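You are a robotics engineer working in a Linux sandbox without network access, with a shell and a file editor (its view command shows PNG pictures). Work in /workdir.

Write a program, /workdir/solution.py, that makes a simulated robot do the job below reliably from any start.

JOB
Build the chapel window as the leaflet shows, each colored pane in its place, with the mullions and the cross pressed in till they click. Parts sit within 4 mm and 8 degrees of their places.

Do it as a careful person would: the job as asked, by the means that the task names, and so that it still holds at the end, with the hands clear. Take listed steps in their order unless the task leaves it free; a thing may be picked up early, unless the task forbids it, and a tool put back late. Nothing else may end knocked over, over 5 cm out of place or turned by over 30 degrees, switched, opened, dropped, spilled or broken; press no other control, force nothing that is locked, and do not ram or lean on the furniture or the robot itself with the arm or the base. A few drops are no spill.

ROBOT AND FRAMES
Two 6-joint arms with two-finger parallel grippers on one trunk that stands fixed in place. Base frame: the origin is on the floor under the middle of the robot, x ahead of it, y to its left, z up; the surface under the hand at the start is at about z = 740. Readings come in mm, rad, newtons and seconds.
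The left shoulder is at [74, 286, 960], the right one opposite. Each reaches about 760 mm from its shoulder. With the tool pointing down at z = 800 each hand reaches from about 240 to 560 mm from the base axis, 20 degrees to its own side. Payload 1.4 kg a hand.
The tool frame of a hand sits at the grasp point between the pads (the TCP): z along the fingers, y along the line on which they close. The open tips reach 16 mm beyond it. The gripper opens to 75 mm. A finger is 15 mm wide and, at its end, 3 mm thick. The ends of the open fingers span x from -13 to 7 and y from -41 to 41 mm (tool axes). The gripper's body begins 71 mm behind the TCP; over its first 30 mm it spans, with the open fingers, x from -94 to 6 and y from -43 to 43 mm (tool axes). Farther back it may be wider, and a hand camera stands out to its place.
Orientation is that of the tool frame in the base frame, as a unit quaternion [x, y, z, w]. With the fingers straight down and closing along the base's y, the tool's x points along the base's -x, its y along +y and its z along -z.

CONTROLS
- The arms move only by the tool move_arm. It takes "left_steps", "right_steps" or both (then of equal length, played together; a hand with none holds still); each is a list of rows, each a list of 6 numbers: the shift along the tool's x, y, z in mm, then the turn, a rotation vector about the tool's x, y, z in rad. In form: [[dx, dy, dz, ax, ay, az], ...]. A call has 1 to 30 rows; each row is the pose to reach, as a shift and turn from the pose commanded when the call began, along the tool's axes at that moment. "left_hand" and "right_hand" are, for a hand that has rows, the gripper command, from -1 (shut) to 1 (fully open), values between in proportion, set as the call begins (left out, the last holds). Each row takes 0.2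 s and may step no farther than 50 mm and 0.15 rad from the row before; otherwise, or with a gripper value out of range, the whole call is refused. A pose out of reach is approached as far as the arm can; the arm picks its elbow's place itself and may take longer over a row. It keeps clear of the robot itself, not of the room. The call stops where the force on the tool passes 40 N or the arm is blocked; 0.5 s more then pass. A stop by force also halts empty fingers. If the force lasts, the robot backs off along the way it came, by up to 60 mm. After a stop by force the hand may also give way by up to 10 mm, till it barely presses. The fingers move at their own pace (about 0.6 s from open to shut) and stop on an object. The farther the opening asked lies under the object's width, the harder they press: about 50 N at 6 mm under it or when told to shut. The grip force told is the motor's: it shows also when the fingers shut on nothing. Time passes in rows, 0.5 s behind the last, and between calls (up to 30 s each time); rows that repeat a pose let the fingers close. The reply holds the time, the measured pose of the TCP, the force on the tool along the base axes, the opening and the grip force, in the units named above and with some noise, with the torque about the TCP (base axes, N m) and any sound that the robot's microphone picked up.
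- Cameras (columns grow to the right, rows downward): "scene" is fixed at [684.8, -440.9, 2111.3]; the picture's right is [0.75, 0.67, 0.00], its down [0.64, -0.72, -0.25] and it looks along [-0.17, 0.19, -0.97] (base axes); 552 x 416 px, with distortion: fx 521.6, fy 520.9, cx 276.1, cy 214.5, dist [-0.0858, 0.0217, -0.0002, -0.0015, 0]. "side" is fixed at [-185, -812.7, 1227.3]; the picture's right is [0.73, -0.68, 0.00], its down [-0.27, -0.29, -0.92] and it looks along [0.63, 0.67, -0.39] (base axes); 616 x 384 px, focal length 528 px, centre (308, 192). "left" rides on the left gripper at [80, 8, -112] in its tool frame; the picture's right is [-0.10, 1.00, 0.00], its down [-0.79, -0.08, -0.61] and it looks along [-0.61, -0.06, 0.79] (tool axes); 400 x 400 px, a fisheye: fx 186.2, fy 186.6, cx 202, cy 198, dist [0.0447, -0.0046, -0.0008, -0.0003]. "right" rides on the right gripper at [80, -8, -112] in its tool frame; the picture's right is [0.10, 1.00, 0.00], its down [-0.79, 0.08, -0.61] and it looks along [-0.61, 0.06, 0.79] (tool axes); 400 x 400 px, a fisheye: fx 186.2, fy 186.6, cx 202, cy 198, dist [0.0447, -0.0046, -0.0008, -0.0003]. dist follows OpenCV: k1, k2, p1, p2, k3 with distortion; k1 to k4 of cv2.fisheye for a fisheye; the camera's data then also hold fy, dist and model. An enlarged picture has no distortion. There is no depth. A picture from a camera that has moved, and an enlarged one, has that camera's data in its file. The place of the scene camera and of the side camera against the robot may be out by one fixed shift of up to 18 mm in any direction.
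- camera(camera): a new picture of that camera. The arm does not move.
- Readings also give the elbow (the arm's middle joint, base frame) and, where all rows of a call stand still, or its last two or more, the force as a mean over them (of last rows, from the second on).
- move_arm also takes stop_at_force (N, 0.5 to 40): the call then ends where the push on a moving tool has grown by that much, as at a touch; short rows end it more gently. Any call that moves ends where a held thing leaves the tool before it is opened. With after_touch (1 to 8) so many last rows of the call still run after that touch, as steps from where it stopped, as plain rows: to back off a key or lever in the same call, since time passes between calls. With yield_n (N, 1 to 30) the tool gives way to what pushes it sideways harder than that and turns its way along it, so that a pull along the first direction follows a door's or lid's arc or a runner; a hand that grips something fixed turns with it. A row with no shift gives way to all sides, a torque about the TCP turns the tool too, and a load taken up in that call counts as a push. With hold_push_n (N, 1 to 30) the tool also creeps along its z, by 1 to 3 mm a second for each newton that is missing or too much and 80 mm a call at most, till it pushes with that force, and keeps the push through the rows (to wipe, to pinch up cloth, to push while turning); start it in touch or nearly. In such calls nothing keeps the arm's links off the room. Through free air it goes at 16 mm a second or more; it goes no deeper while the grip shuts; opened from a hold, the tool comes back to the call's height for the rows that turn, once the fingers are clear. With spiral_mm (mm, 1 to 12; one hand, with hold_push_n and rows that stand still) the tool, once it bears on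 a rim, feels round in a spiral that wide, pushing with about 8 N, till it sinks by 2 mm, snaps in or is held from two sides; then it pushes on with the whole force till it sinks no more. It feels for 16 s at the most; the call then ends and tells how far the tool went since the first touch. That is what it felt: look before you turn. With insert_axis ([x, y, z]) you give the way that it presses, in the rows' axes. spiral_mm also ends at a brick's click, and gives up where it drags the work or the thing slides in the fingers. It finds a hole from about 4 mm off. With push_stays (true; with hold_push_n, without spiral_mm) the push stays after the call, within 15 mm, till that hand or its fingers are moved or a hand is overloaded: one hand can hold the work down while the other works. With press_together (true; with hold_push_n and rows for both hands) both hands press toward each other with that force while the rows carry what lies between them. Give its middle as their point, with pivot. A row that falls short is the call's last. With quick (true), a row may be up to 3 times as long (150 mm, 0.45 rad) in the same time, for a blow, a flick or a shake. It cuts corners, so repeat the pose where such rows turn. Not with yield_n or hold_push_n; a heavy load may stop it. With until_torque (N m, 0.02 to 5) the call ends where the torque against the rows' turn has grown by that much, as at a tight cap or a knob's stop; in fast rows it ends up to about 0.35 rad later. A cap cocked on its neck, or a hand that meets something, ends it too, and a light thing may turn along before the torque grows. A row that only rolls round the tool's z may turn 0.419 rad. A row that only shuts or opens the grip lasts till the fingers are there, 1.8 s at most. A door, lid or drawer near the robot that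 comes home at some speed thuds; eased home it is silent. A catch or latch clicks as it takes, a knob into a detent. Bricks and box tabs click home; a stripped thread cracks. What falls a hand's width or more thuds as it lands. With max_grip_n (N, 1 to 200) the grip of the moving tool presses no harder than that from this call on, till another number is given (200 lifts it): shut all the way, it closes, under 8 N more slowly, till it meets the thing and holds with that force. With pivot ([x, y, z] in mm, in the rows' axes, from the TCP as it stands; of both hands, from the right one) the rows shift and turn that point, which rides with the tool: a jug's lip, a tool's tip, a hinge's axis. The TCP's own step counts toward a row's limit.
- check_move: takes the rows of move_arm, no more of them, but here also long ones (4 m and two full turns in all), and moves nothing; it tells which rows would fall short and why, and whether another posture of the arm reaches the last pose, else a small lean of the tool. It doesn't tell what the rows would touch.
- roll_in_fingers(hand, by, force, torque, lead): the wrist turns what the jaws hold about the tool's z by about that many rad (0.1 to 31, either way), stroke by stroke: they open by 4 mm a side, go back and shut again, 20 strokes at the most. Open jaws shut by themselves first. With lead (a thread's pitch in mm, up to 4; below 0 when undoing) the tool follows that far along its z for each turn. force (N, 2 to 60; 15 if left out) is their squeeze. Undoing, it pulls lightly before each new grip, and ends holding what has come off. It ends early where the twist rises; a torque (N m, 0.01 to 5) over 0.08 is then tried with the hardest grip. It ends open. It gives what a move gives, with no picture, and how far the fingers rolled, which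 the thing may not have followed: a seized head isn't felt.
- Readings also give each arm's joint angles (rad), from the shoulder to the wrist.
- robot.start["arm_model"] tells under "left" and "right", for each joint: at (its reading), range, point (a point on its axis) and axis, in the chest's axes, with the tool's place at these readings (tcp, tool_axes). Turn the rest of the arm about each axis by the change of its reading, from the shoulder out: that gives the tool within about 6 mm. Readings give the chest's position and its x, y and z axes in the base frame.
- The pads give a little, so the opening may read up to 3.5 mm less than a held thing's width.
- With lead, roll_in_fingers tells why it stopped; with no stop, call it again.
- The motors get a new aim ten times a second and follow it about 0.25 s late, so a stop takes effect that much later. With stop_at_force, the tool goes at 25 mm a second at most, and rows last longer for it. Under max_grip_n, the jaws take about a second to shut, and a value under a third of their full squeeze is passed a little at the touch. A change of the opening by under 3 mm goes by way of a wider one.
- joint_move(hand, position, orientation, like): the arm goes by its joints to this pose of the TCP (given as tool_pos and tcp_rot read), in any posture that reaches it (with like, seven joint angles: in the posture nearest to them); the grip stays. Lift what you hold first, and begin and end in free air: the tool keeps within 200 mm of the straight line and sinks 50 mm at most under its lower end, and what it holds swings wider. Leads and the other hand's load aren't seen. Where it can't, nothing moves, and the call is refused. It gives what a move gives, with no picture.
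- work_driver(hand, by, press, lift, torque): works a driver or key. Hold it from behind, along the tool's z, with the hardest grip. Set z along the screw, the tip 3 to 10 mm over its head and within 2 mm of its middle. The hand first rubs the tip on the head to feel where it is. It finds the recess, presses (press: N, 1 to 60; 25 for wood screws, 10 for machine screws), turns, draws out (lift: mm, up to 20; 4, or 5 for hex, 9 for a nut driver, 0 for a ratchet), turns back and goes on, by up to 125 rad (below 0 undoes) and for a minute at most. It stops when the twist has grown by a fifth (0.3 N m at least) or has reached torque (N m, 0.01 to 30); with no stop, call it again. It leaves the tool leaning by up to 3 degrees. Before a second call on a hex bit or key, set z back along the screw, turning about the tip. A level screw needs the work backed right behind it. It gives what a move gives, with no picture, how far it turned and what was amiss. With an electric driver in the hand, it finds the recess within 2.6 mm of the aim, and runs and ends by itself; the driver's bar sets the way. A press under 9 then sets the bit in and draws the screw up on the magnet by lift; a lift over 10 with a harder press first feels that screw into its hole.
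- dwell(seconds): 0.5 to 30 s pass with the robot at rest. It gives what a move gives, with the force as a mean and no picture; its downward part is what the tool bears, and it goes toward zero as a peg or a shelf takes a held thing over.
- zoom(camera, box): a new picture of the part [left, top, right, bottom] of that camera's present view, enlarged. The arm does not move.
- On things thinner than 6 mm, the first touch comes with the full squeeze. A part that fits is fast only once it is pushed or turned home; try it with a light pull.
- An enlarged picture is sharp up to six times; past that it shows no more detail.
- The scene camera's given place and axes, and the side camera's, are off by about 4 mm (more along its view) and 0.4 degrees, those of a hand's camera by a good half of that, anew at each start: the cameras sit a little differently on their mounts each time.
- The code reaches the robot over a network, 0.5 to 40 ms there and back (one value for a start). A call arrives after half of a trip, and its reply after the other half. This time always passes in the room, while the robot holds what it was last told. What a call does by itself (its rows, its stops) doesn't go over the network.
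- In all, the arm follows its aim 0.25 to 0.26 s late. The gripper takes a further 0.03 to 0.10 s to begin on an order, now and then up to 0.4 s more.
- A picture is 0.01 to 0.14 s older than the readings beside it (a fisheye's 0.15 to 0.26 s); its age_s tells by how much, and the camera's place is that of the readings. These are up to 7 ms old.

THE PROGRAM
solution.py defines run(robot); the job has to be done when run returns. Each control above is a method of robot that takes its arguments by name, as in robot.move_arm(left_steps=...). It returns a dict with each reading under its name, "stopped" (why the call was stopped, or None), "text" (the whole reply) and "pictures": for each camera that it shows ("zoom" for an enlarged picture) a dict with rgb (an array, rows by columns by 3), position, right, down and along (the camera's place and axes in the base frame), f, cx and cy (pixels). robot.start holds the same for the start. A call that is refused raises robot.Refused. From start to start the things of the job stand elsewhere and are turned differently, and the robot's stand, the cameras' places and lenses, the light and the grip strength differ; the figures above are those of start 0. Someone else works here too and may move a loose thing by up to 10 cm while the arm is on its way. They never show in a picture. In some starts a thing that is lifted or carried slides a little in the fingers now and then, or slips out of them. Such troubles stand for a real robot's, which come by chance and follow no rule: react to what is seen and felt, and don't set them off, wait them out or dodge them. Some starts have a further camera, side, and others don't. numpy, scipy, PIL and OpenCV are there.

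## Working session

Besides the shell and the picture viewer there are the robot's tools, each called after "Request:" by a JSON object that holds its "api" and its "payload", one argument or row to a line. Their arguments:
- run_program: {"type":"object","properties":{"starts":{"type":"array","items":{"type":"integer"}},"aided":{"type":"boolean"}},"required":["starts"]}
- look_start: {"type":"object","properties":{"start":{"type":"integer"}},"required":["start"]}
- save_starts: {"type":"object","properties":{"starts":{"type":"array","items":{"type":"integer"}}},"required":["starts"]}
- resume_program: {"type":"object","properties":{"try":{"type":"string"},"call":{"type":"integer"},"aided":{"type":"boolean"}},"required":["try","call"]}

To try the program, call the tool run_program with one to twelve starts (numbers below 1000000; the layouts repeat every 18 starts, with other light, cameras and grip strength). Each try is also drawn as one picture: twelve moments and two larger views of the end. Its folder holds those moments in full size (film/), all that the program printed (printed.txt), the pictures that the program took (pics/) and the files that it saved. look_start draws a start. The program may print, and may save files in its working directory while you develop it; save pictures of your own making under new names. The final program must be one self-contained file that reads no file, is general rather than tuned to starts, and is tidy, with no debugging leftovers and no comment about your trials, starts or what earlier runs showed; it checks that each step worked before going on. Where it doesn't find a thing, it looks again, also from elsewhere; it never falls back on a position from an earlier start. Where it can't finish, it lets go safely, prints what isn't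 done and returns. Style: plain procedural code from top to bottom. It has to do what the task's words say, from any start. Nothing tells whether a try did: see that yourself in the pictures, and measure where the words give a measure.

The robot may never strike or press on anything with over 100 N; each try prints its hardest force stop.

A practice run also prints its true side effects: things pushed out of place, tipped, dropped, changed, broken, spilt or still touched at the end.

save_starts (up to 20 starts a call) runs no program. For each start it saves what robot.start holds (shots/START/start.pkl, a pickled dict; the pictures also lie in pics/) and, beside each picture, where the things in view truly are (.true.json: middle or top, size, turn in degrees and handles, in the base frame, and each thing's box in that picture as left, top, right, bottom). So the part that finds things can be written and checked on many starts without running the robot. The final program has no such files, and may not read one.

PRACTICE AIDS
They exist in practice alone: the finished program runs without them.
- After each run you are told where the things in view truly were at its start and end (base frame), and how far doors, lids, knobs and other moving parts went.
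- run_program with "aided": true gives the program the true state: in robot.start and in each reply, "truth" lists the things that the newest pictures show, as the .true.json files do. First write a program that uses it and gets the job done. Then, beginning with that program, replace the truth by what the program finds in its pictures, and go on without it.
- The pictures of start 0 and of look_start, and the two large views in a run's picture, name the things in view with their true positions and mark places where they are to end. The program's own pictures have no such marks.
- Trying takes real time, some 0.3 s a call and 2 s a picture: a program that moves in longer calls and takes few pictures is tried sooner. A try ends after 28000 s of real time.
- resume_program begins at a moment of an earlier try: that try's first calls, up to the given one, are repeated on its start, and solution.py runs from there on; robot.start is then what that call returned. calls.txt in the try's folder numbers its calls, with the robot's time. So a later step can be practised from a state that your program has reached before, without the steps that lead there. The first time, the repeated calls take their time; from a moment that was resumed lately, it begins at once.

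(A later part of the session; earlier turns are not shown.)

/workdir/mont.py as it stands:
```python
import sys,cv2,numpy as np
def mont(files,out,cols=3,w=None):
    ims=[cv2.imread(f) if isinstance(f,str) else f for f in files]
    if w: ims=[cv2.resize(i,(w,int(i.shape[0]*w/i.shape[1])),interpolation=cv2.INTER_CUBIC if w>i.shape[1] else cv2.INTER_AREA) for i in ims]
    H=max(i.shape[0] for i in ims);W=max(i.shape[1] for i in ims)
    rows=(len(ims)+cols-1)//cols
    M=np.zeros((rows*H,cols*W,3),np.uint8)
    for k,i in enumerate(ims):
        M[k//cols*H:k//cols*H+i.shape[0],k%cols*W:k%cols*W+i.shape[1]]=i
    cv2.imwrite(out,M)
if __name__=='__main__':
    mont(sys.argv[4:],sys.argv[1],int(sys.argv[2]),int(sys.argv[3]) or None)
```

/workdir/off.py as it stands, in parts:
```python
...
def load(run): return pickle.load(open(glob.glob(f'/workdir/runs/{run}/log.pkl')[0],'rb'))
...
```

View /workdir/runs/042_start218/film.png

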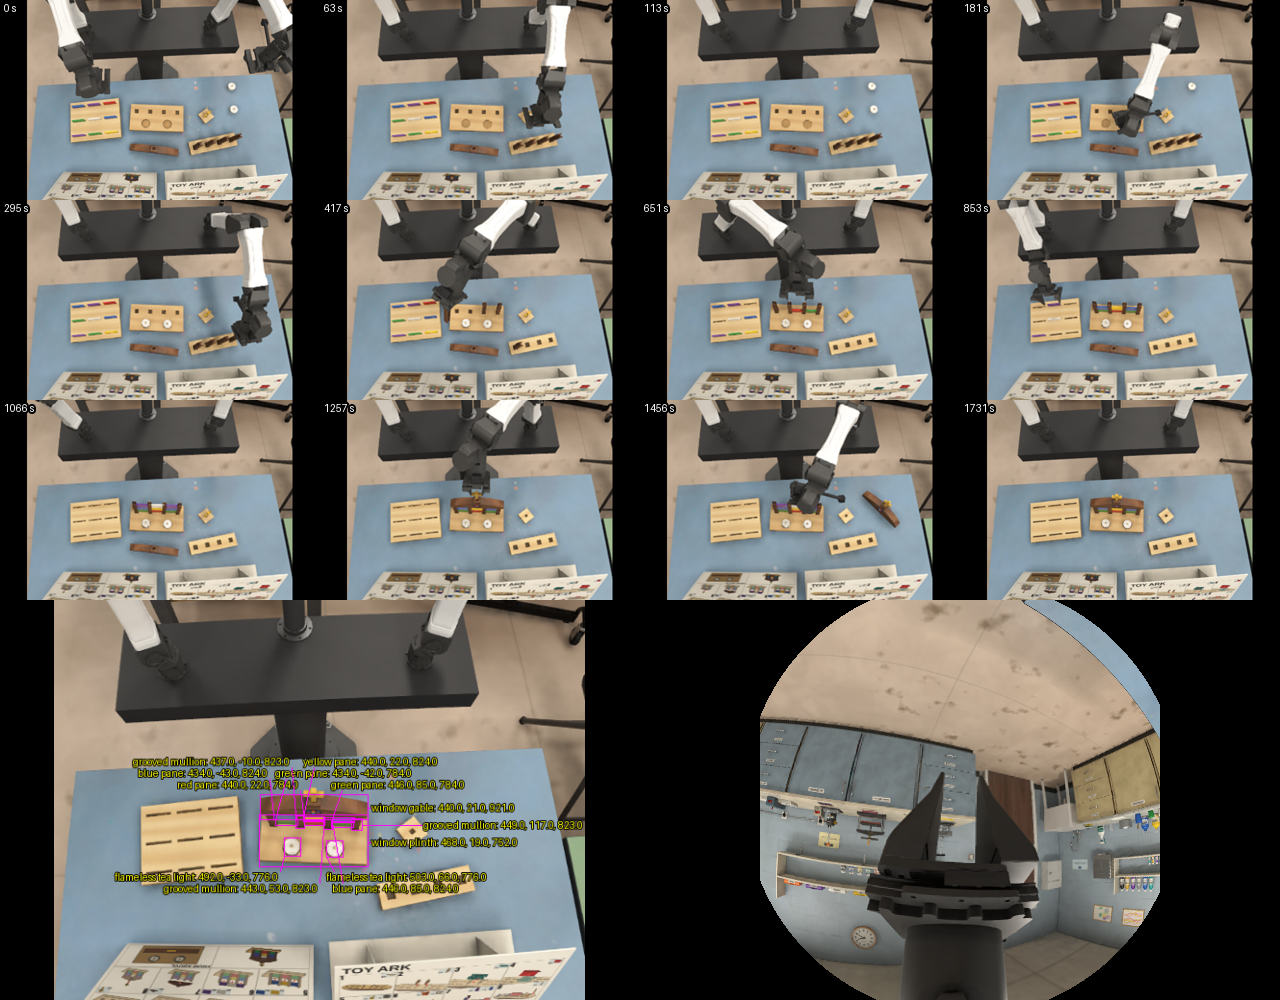

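View /workdir/runs/042_start223/film.png

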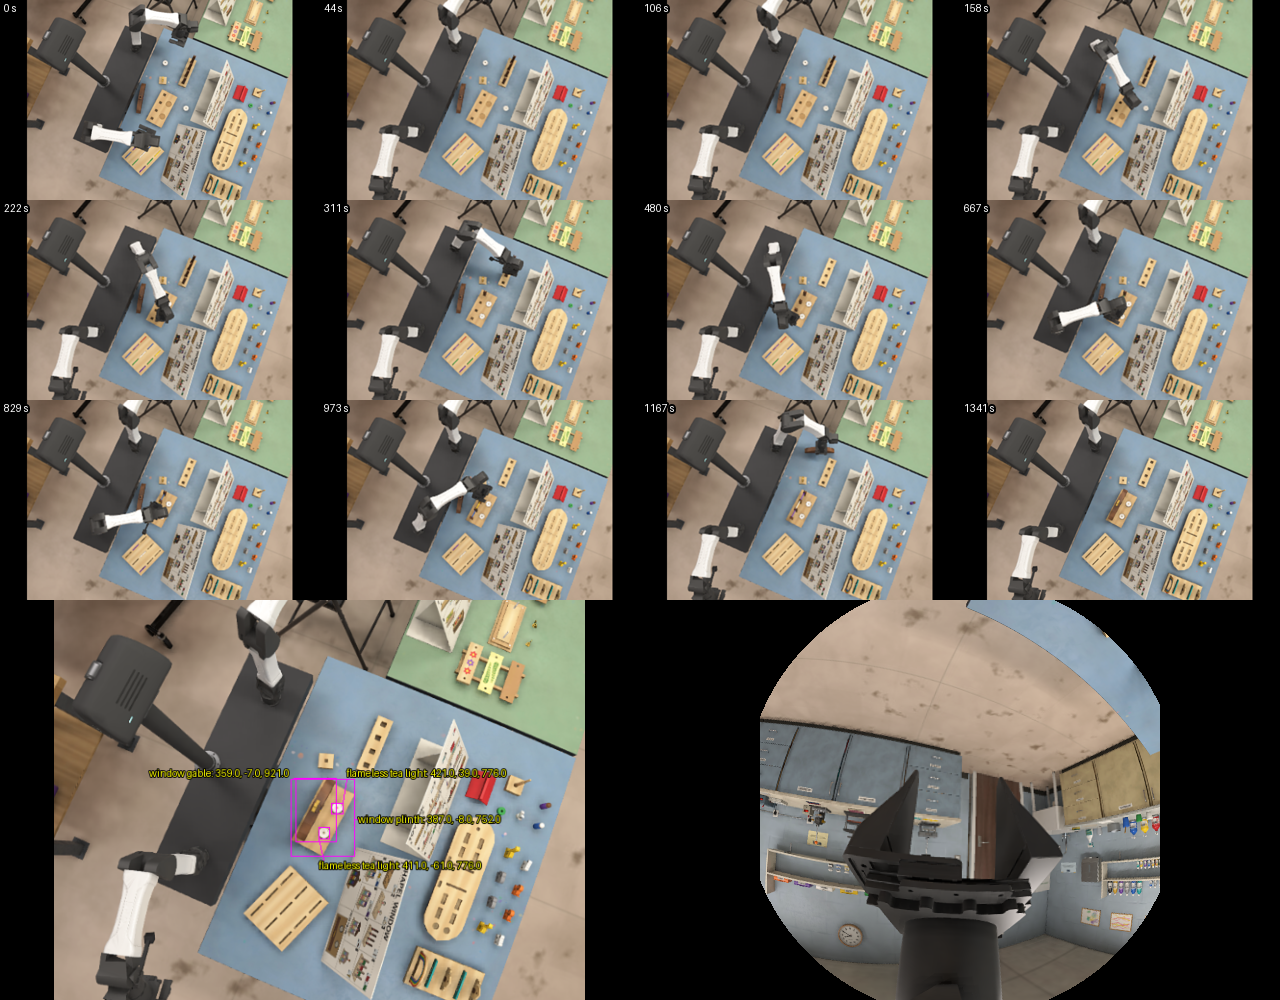

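```bash
cd /workdir; for d in runs/042_start*; do echo $d scene: $(ls $d/pics | grep scene.png | tr '\n' ' '); done; python3 - <<'EOF'
import glob,cv2
from mont import mont
d='runs/042_start223/pics/'
fs=sorted([f for f in glob.glob(d+'*.png')],key=lambda f:int(f.split('/')[-1].split('_')[0]))
print(len(fs))
fs=fs[-48:-8:2]
ims=[]
for f in fs:
    im=cv2.resize(cv2.imread(f),(360,360));cv2.putText(im,f.split('/')[-1][:-4],(4,22),0,0.7,(0,0,255),2);ims.append(im)
mont(ims,'v/a.png',5)
EOF
```

```text
runs/042_start212 scene: 000_scene.png 009_scene.png 086_scene.png 572_scene.png 611_scene.png
runs/042_start213 scene: 000_scene.png 009_scene.png 340_scene.png 379_scene.png 518_scene.png 792_scene.png
runs/042_start214 scene: 000_scene.png 009_scene.png
runs/042_start215 scene: 000_scene.png 009_scene.png
runs/042_start216 scene: 000_scene.png 009_scene.png
runs/042_start217 scene: 000_scene.png 009_scene.png 308_scene.png 349_scene.png 432_scene.png 488_scene.png 581_scene.png
runs/042_start218 scene: 000_scene.png 009_scene.png 639_scene.png 774_scene.png
runs/042_start219 scene: 000_scene.png 009_scene.png 256_scene.png 431_scene.png 553_scene.png 614_scene.png
runs/042_start220 scene: 000_scene.png 009_scene.png
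runs/042_start221 scene: 000_scene.png 009_scene.png 583_scene.png
runs/042_start222 scene: 000_scene.png 009_scene.png 086_scene.png 114_scene.png 144_scene.png 357_scene.png 462_scene.png 550_scene.png 618_scene.png 672_scene.png 729_scene.png 785_scene.png 882_scene.png
runs/042_start223 scene: 000_scene.png 009_scene.png 624_scene.png
224
```

View /workdir/v/a.png

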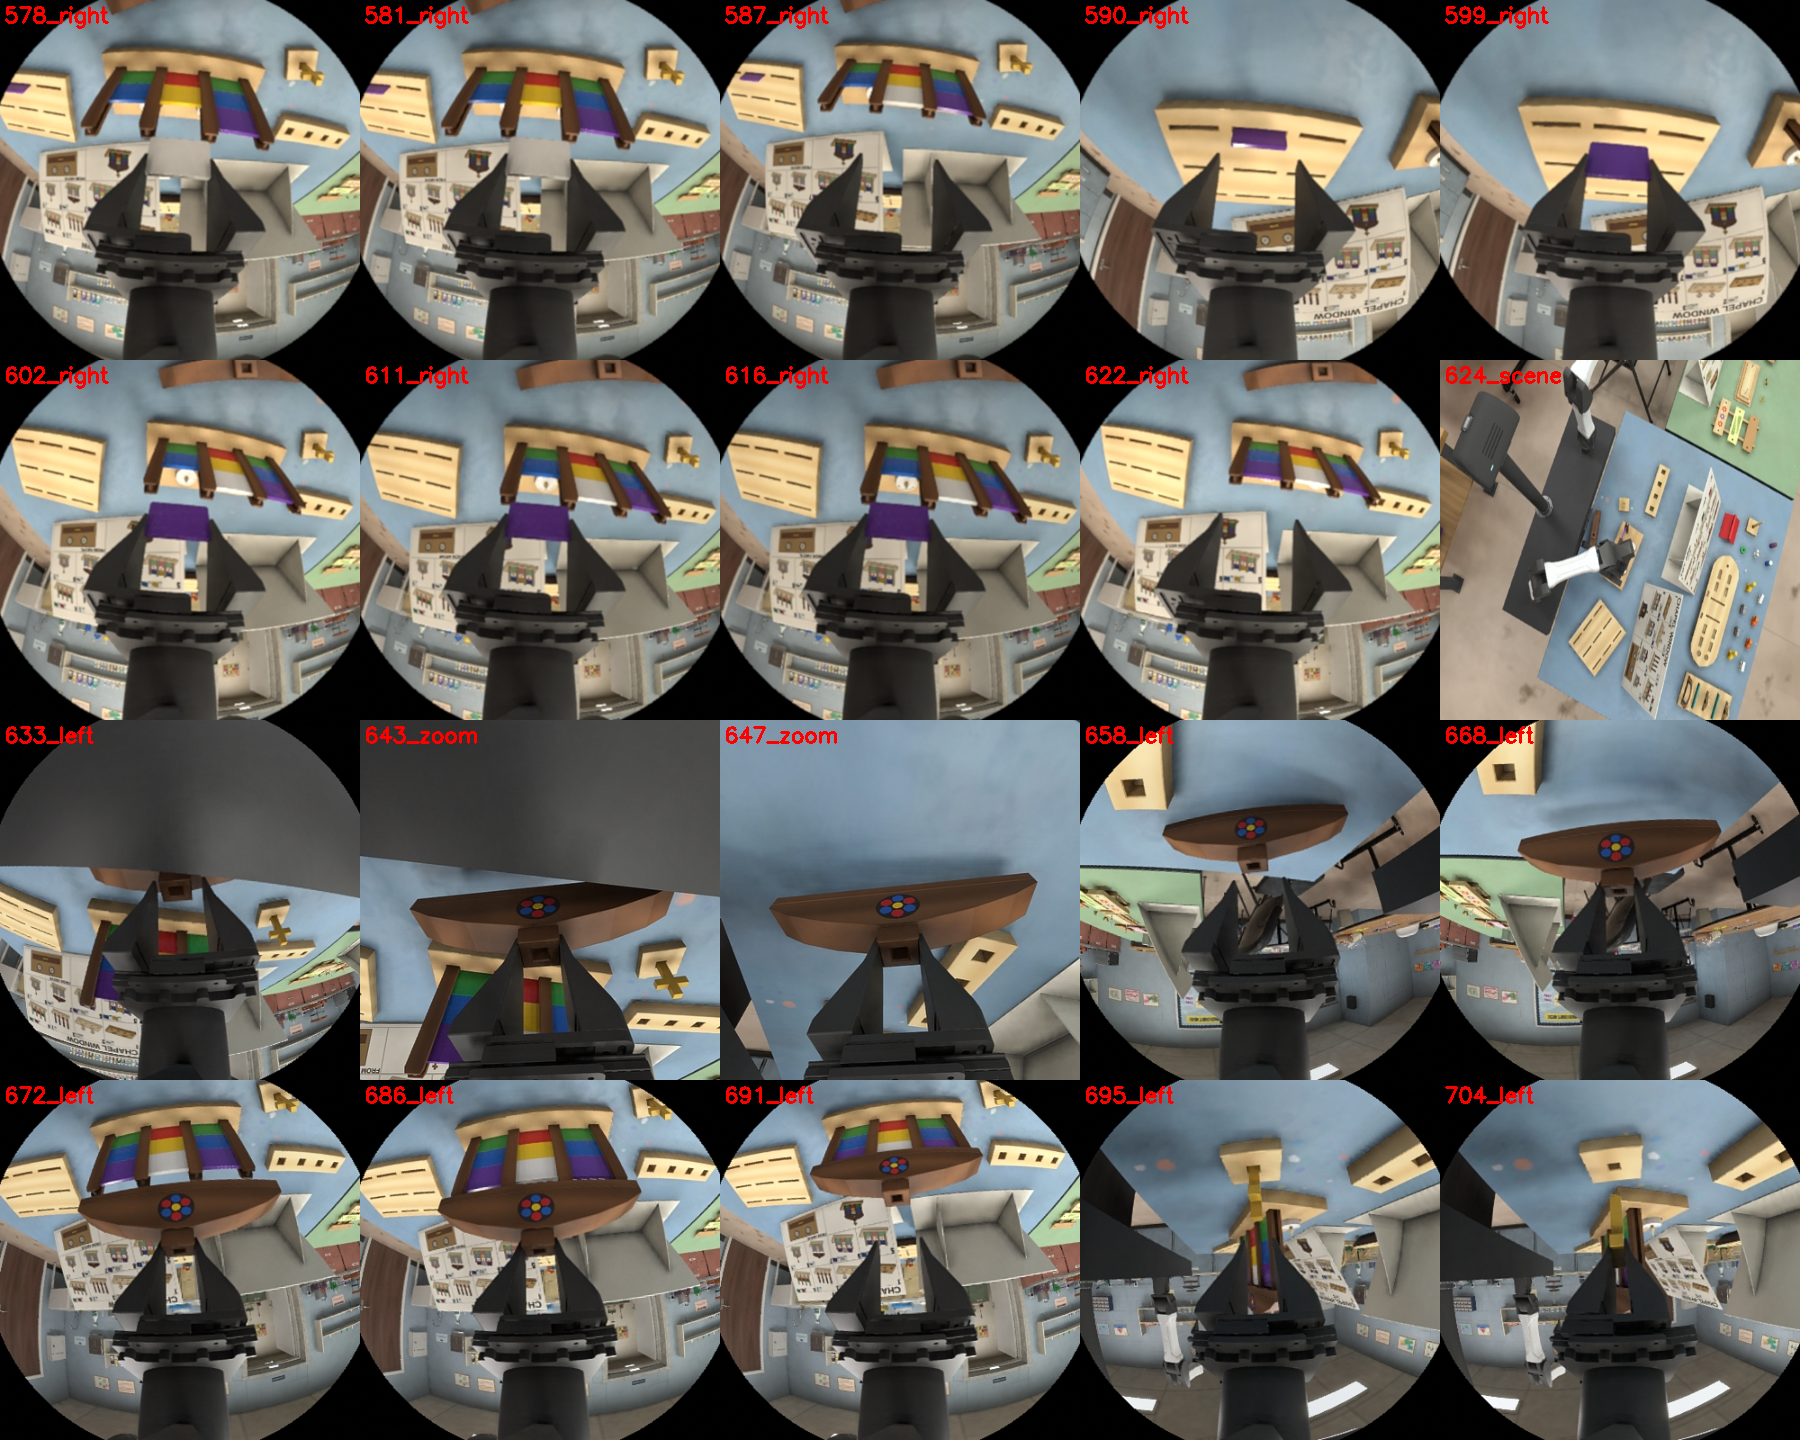

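View /workdir/runs/042_start213/film.png

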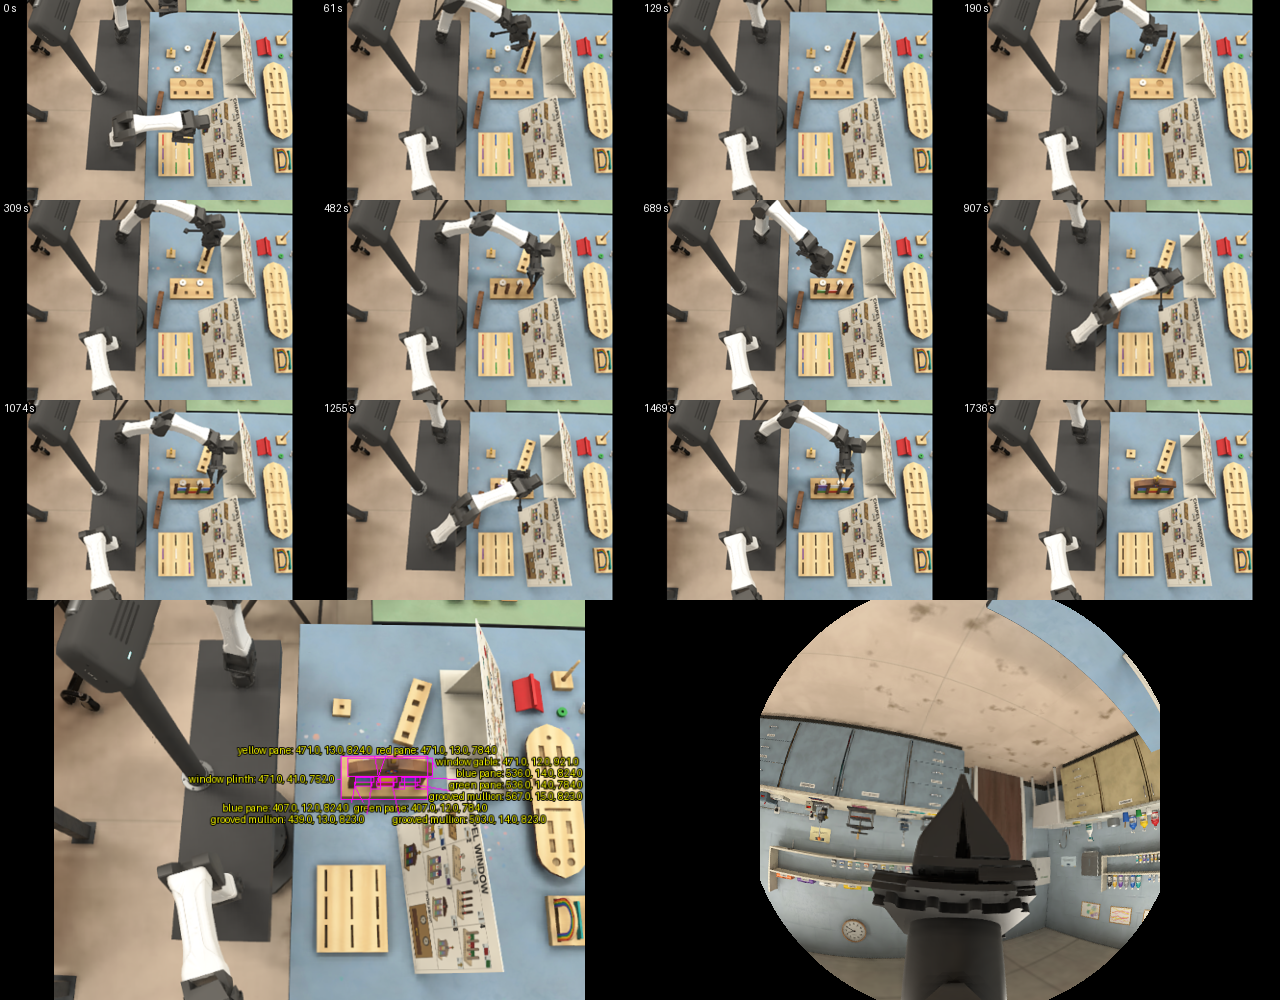

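View /workdir/runs/042_start222/film.png

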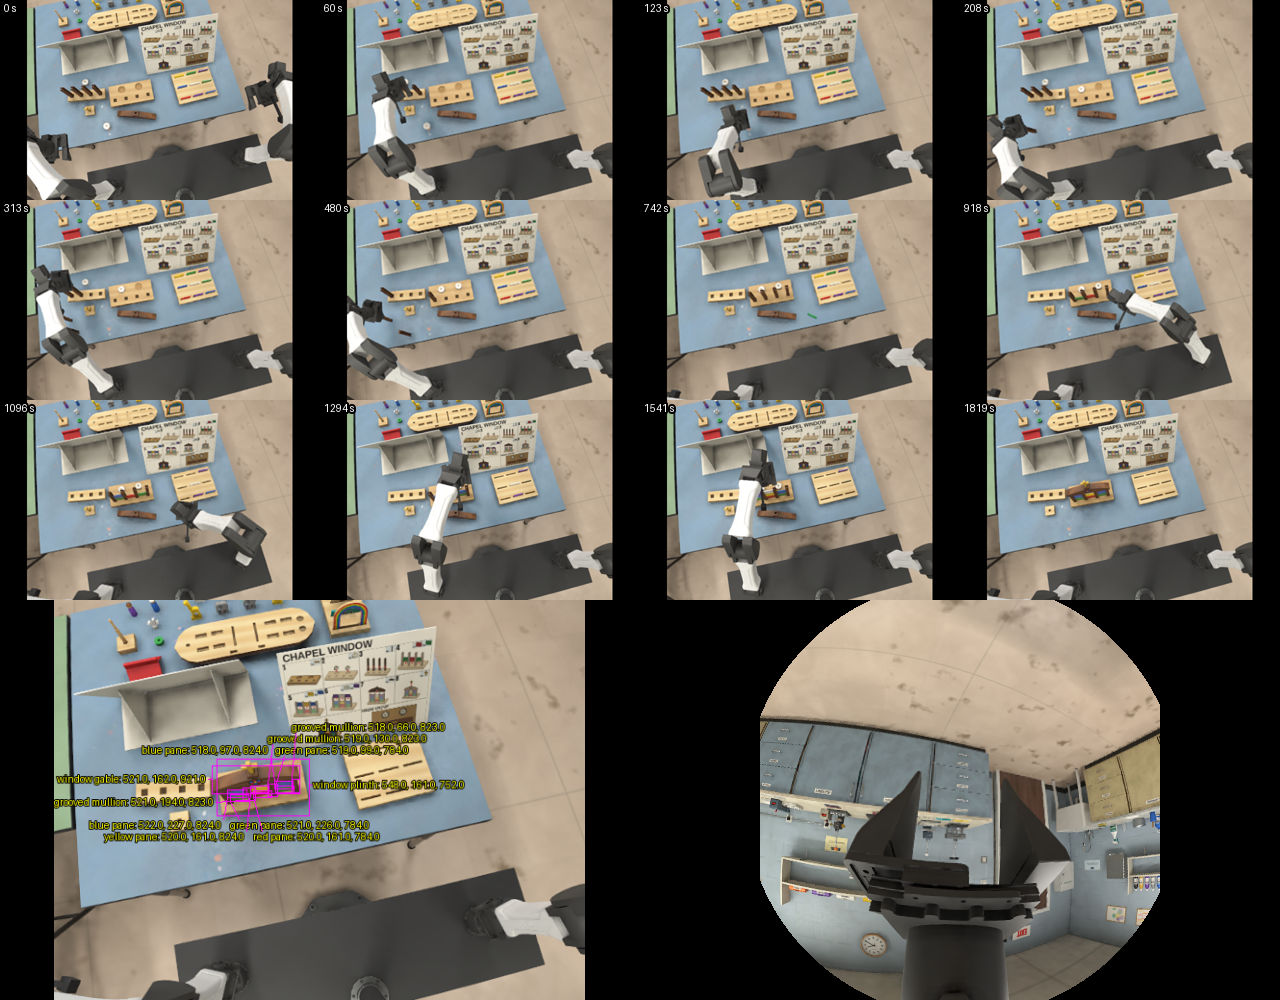

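```bash
cd /workdir; grep -n "scene_view()" src/*.py; python3 - <<'EOF'
import glob,cv2,json,numpy as np
from mont import mont
ims=[]
for d in sorted(glob.glob('runs/042_start*')):
    for f in sorted(glob.glob(d+'/pics/*_scene.png'))[2:]:
        im=cv2.imread(f); j=json.load(open(f[:-4]+'.json')) if glob.glob(f[:-4]+'.json') else json.load(open(d+'/pics/000_scene.json'))
        p=np.array([440,0,760.])-np.array(j['position'])
        z=p@np.array(j['along']);u=j['cx']+j['f']*p@np.array(j['right'])/z;v=j['cy']+j['f']*p@np.array(j['down'])/z
        h=j['f']*480/z
        M=np.array([[200/h,0,200-u*200/h],[0,200/h,200-v*200/h]])
        im=cv2.warpAffine(im,M,(400,400),flags=cv2.INTER_CUBIC)
        cv2.putText(im,d[-3:]+' '+f.split('/')[-1][:3],(4,22),0,0.7,(0,0,255),2);ims.append(im)
print(len(ims))
mont(ims[:20],'v/a.png',5);mont(ims[20:],'v/b.png',4)
EOF
```

```text
src/p5_plan.py:207:    view, shape_name, spots = scene_view(), things[name]["shape"], []
src/p6_look.py:132:def scene_view():
src/p6_look.py:166:    yield scene_view()
src/p6_look.py:341:    view = scene_view()
31
```

View /workdir/v/a.png

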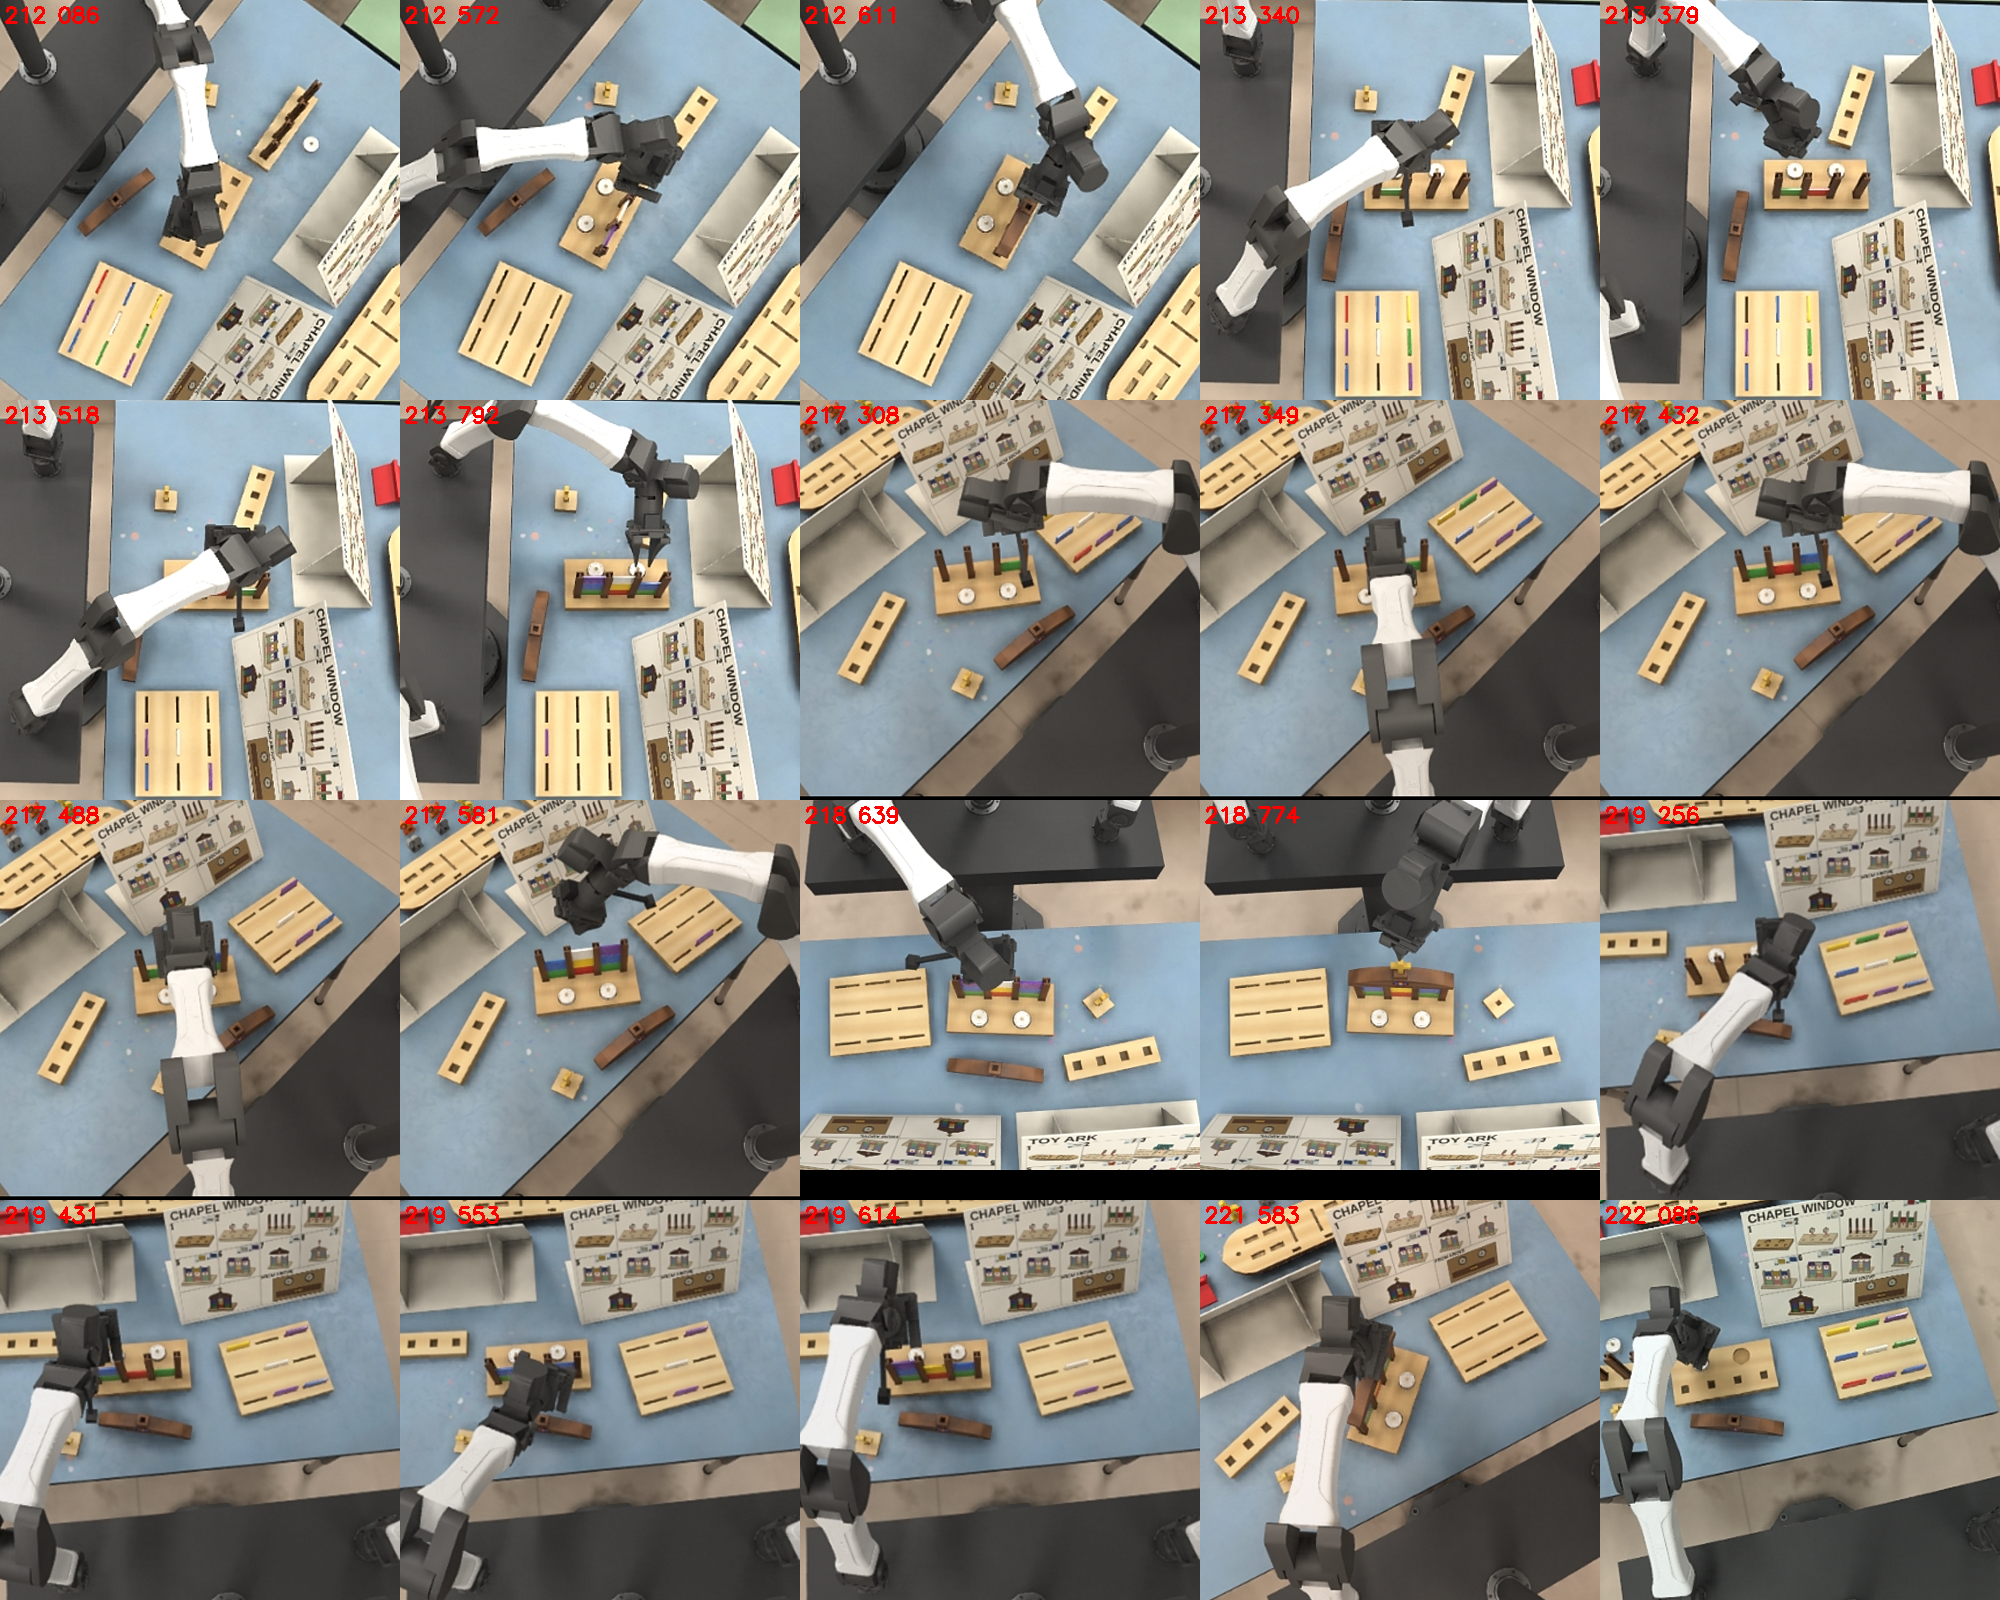

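View /workdir/v/b.png

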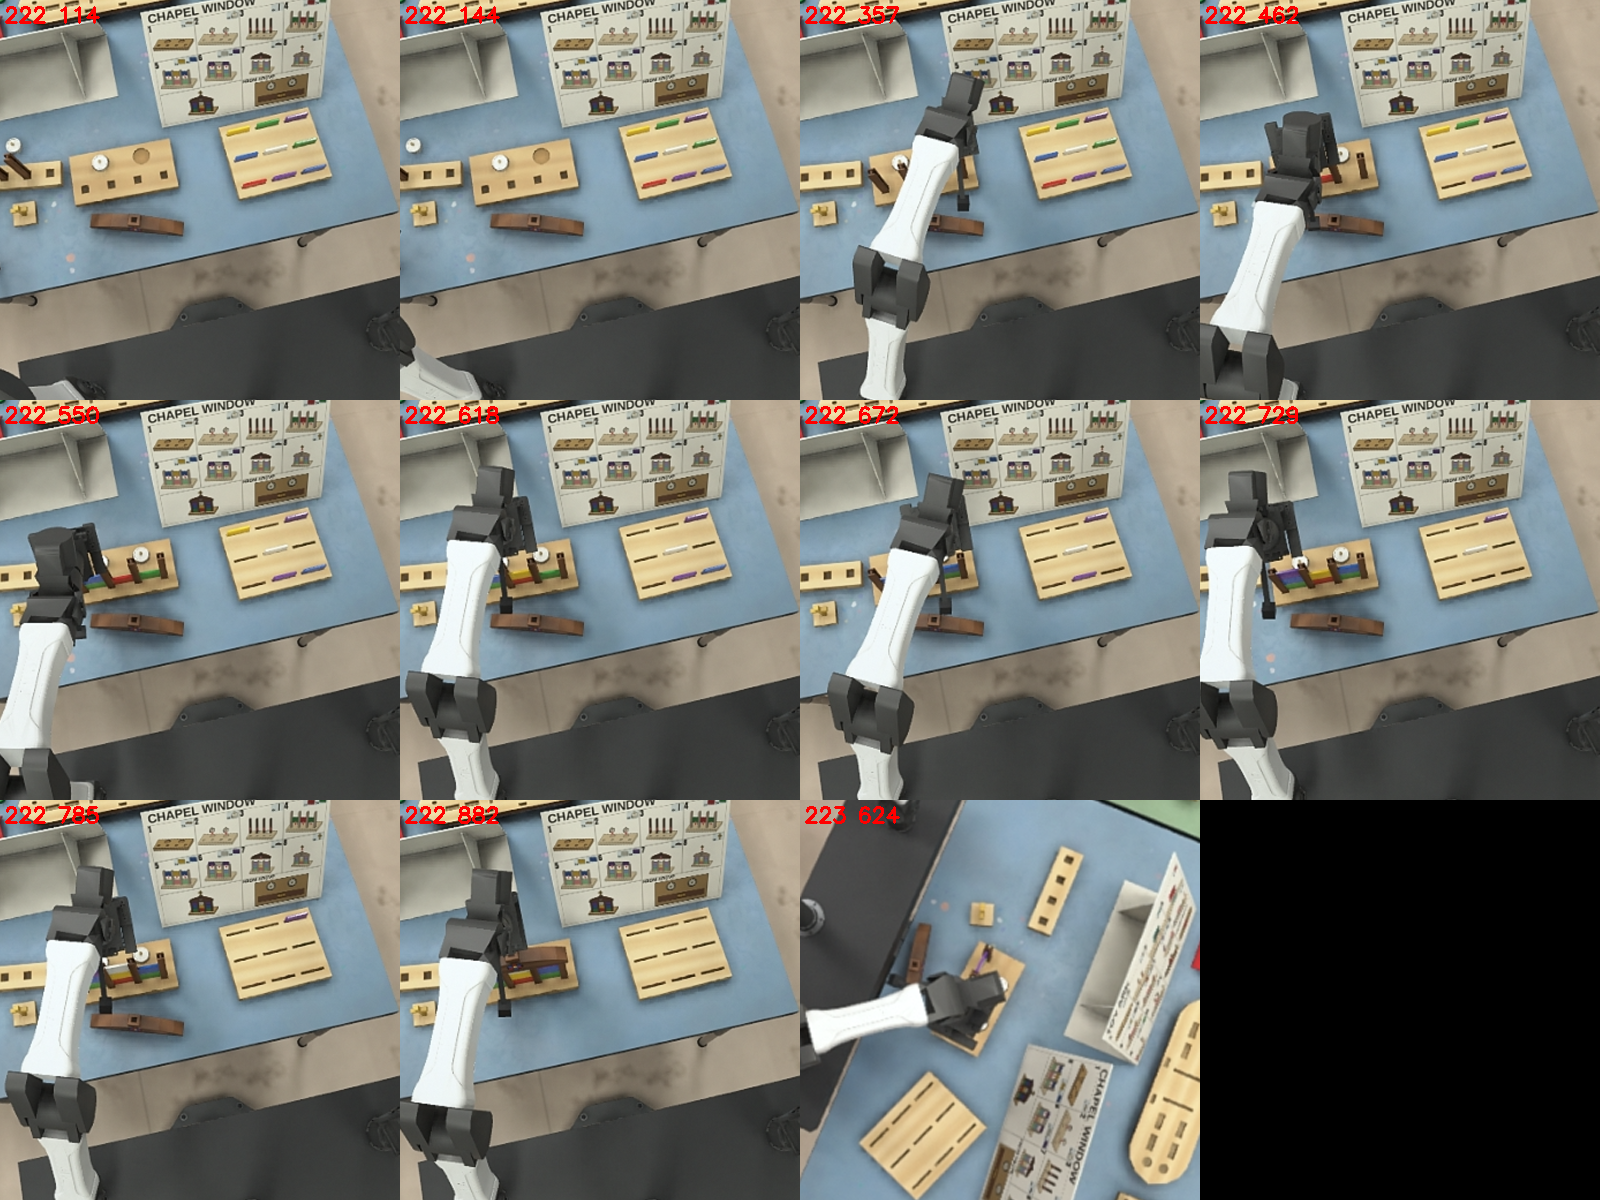

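```bash
cd /workdir; python3 - <<'EOF'
import glob,cv2
from mont import mont
def go(d,lo,hi,out,n=24):
    fs=sorted([f for f in glob.glob(d+'/pics/*.png') if 'zoom' not in f and 'scene' not in f and 'side' not in f],key=lambda f:int(f.split('/')[-1].split('_')[0]))
    fs=[f for f in fs if lo<=int(f.split('/')[-1].split('_')[0])<=hi]
    print(len(fs)); step=max(1,-(-len(fs)//n)); fs=fs[::step]
    ims=[]
    for f in fs:
        im=cv2.imread(f)[20:260,80:320];im=cv2.resize(im,(300,300));cv2.putText(im,f.split('/')[-1][:-4],(4,22),0,0.7,(0,0,255),2);ims.append(im)
    mont(ims,out,6)
go('runs/042_start221',560,9999,'v/a.png',36)
go('runs/042_start213',335,800,'v/b.png',36)
EOF
```

```text
41
77
```

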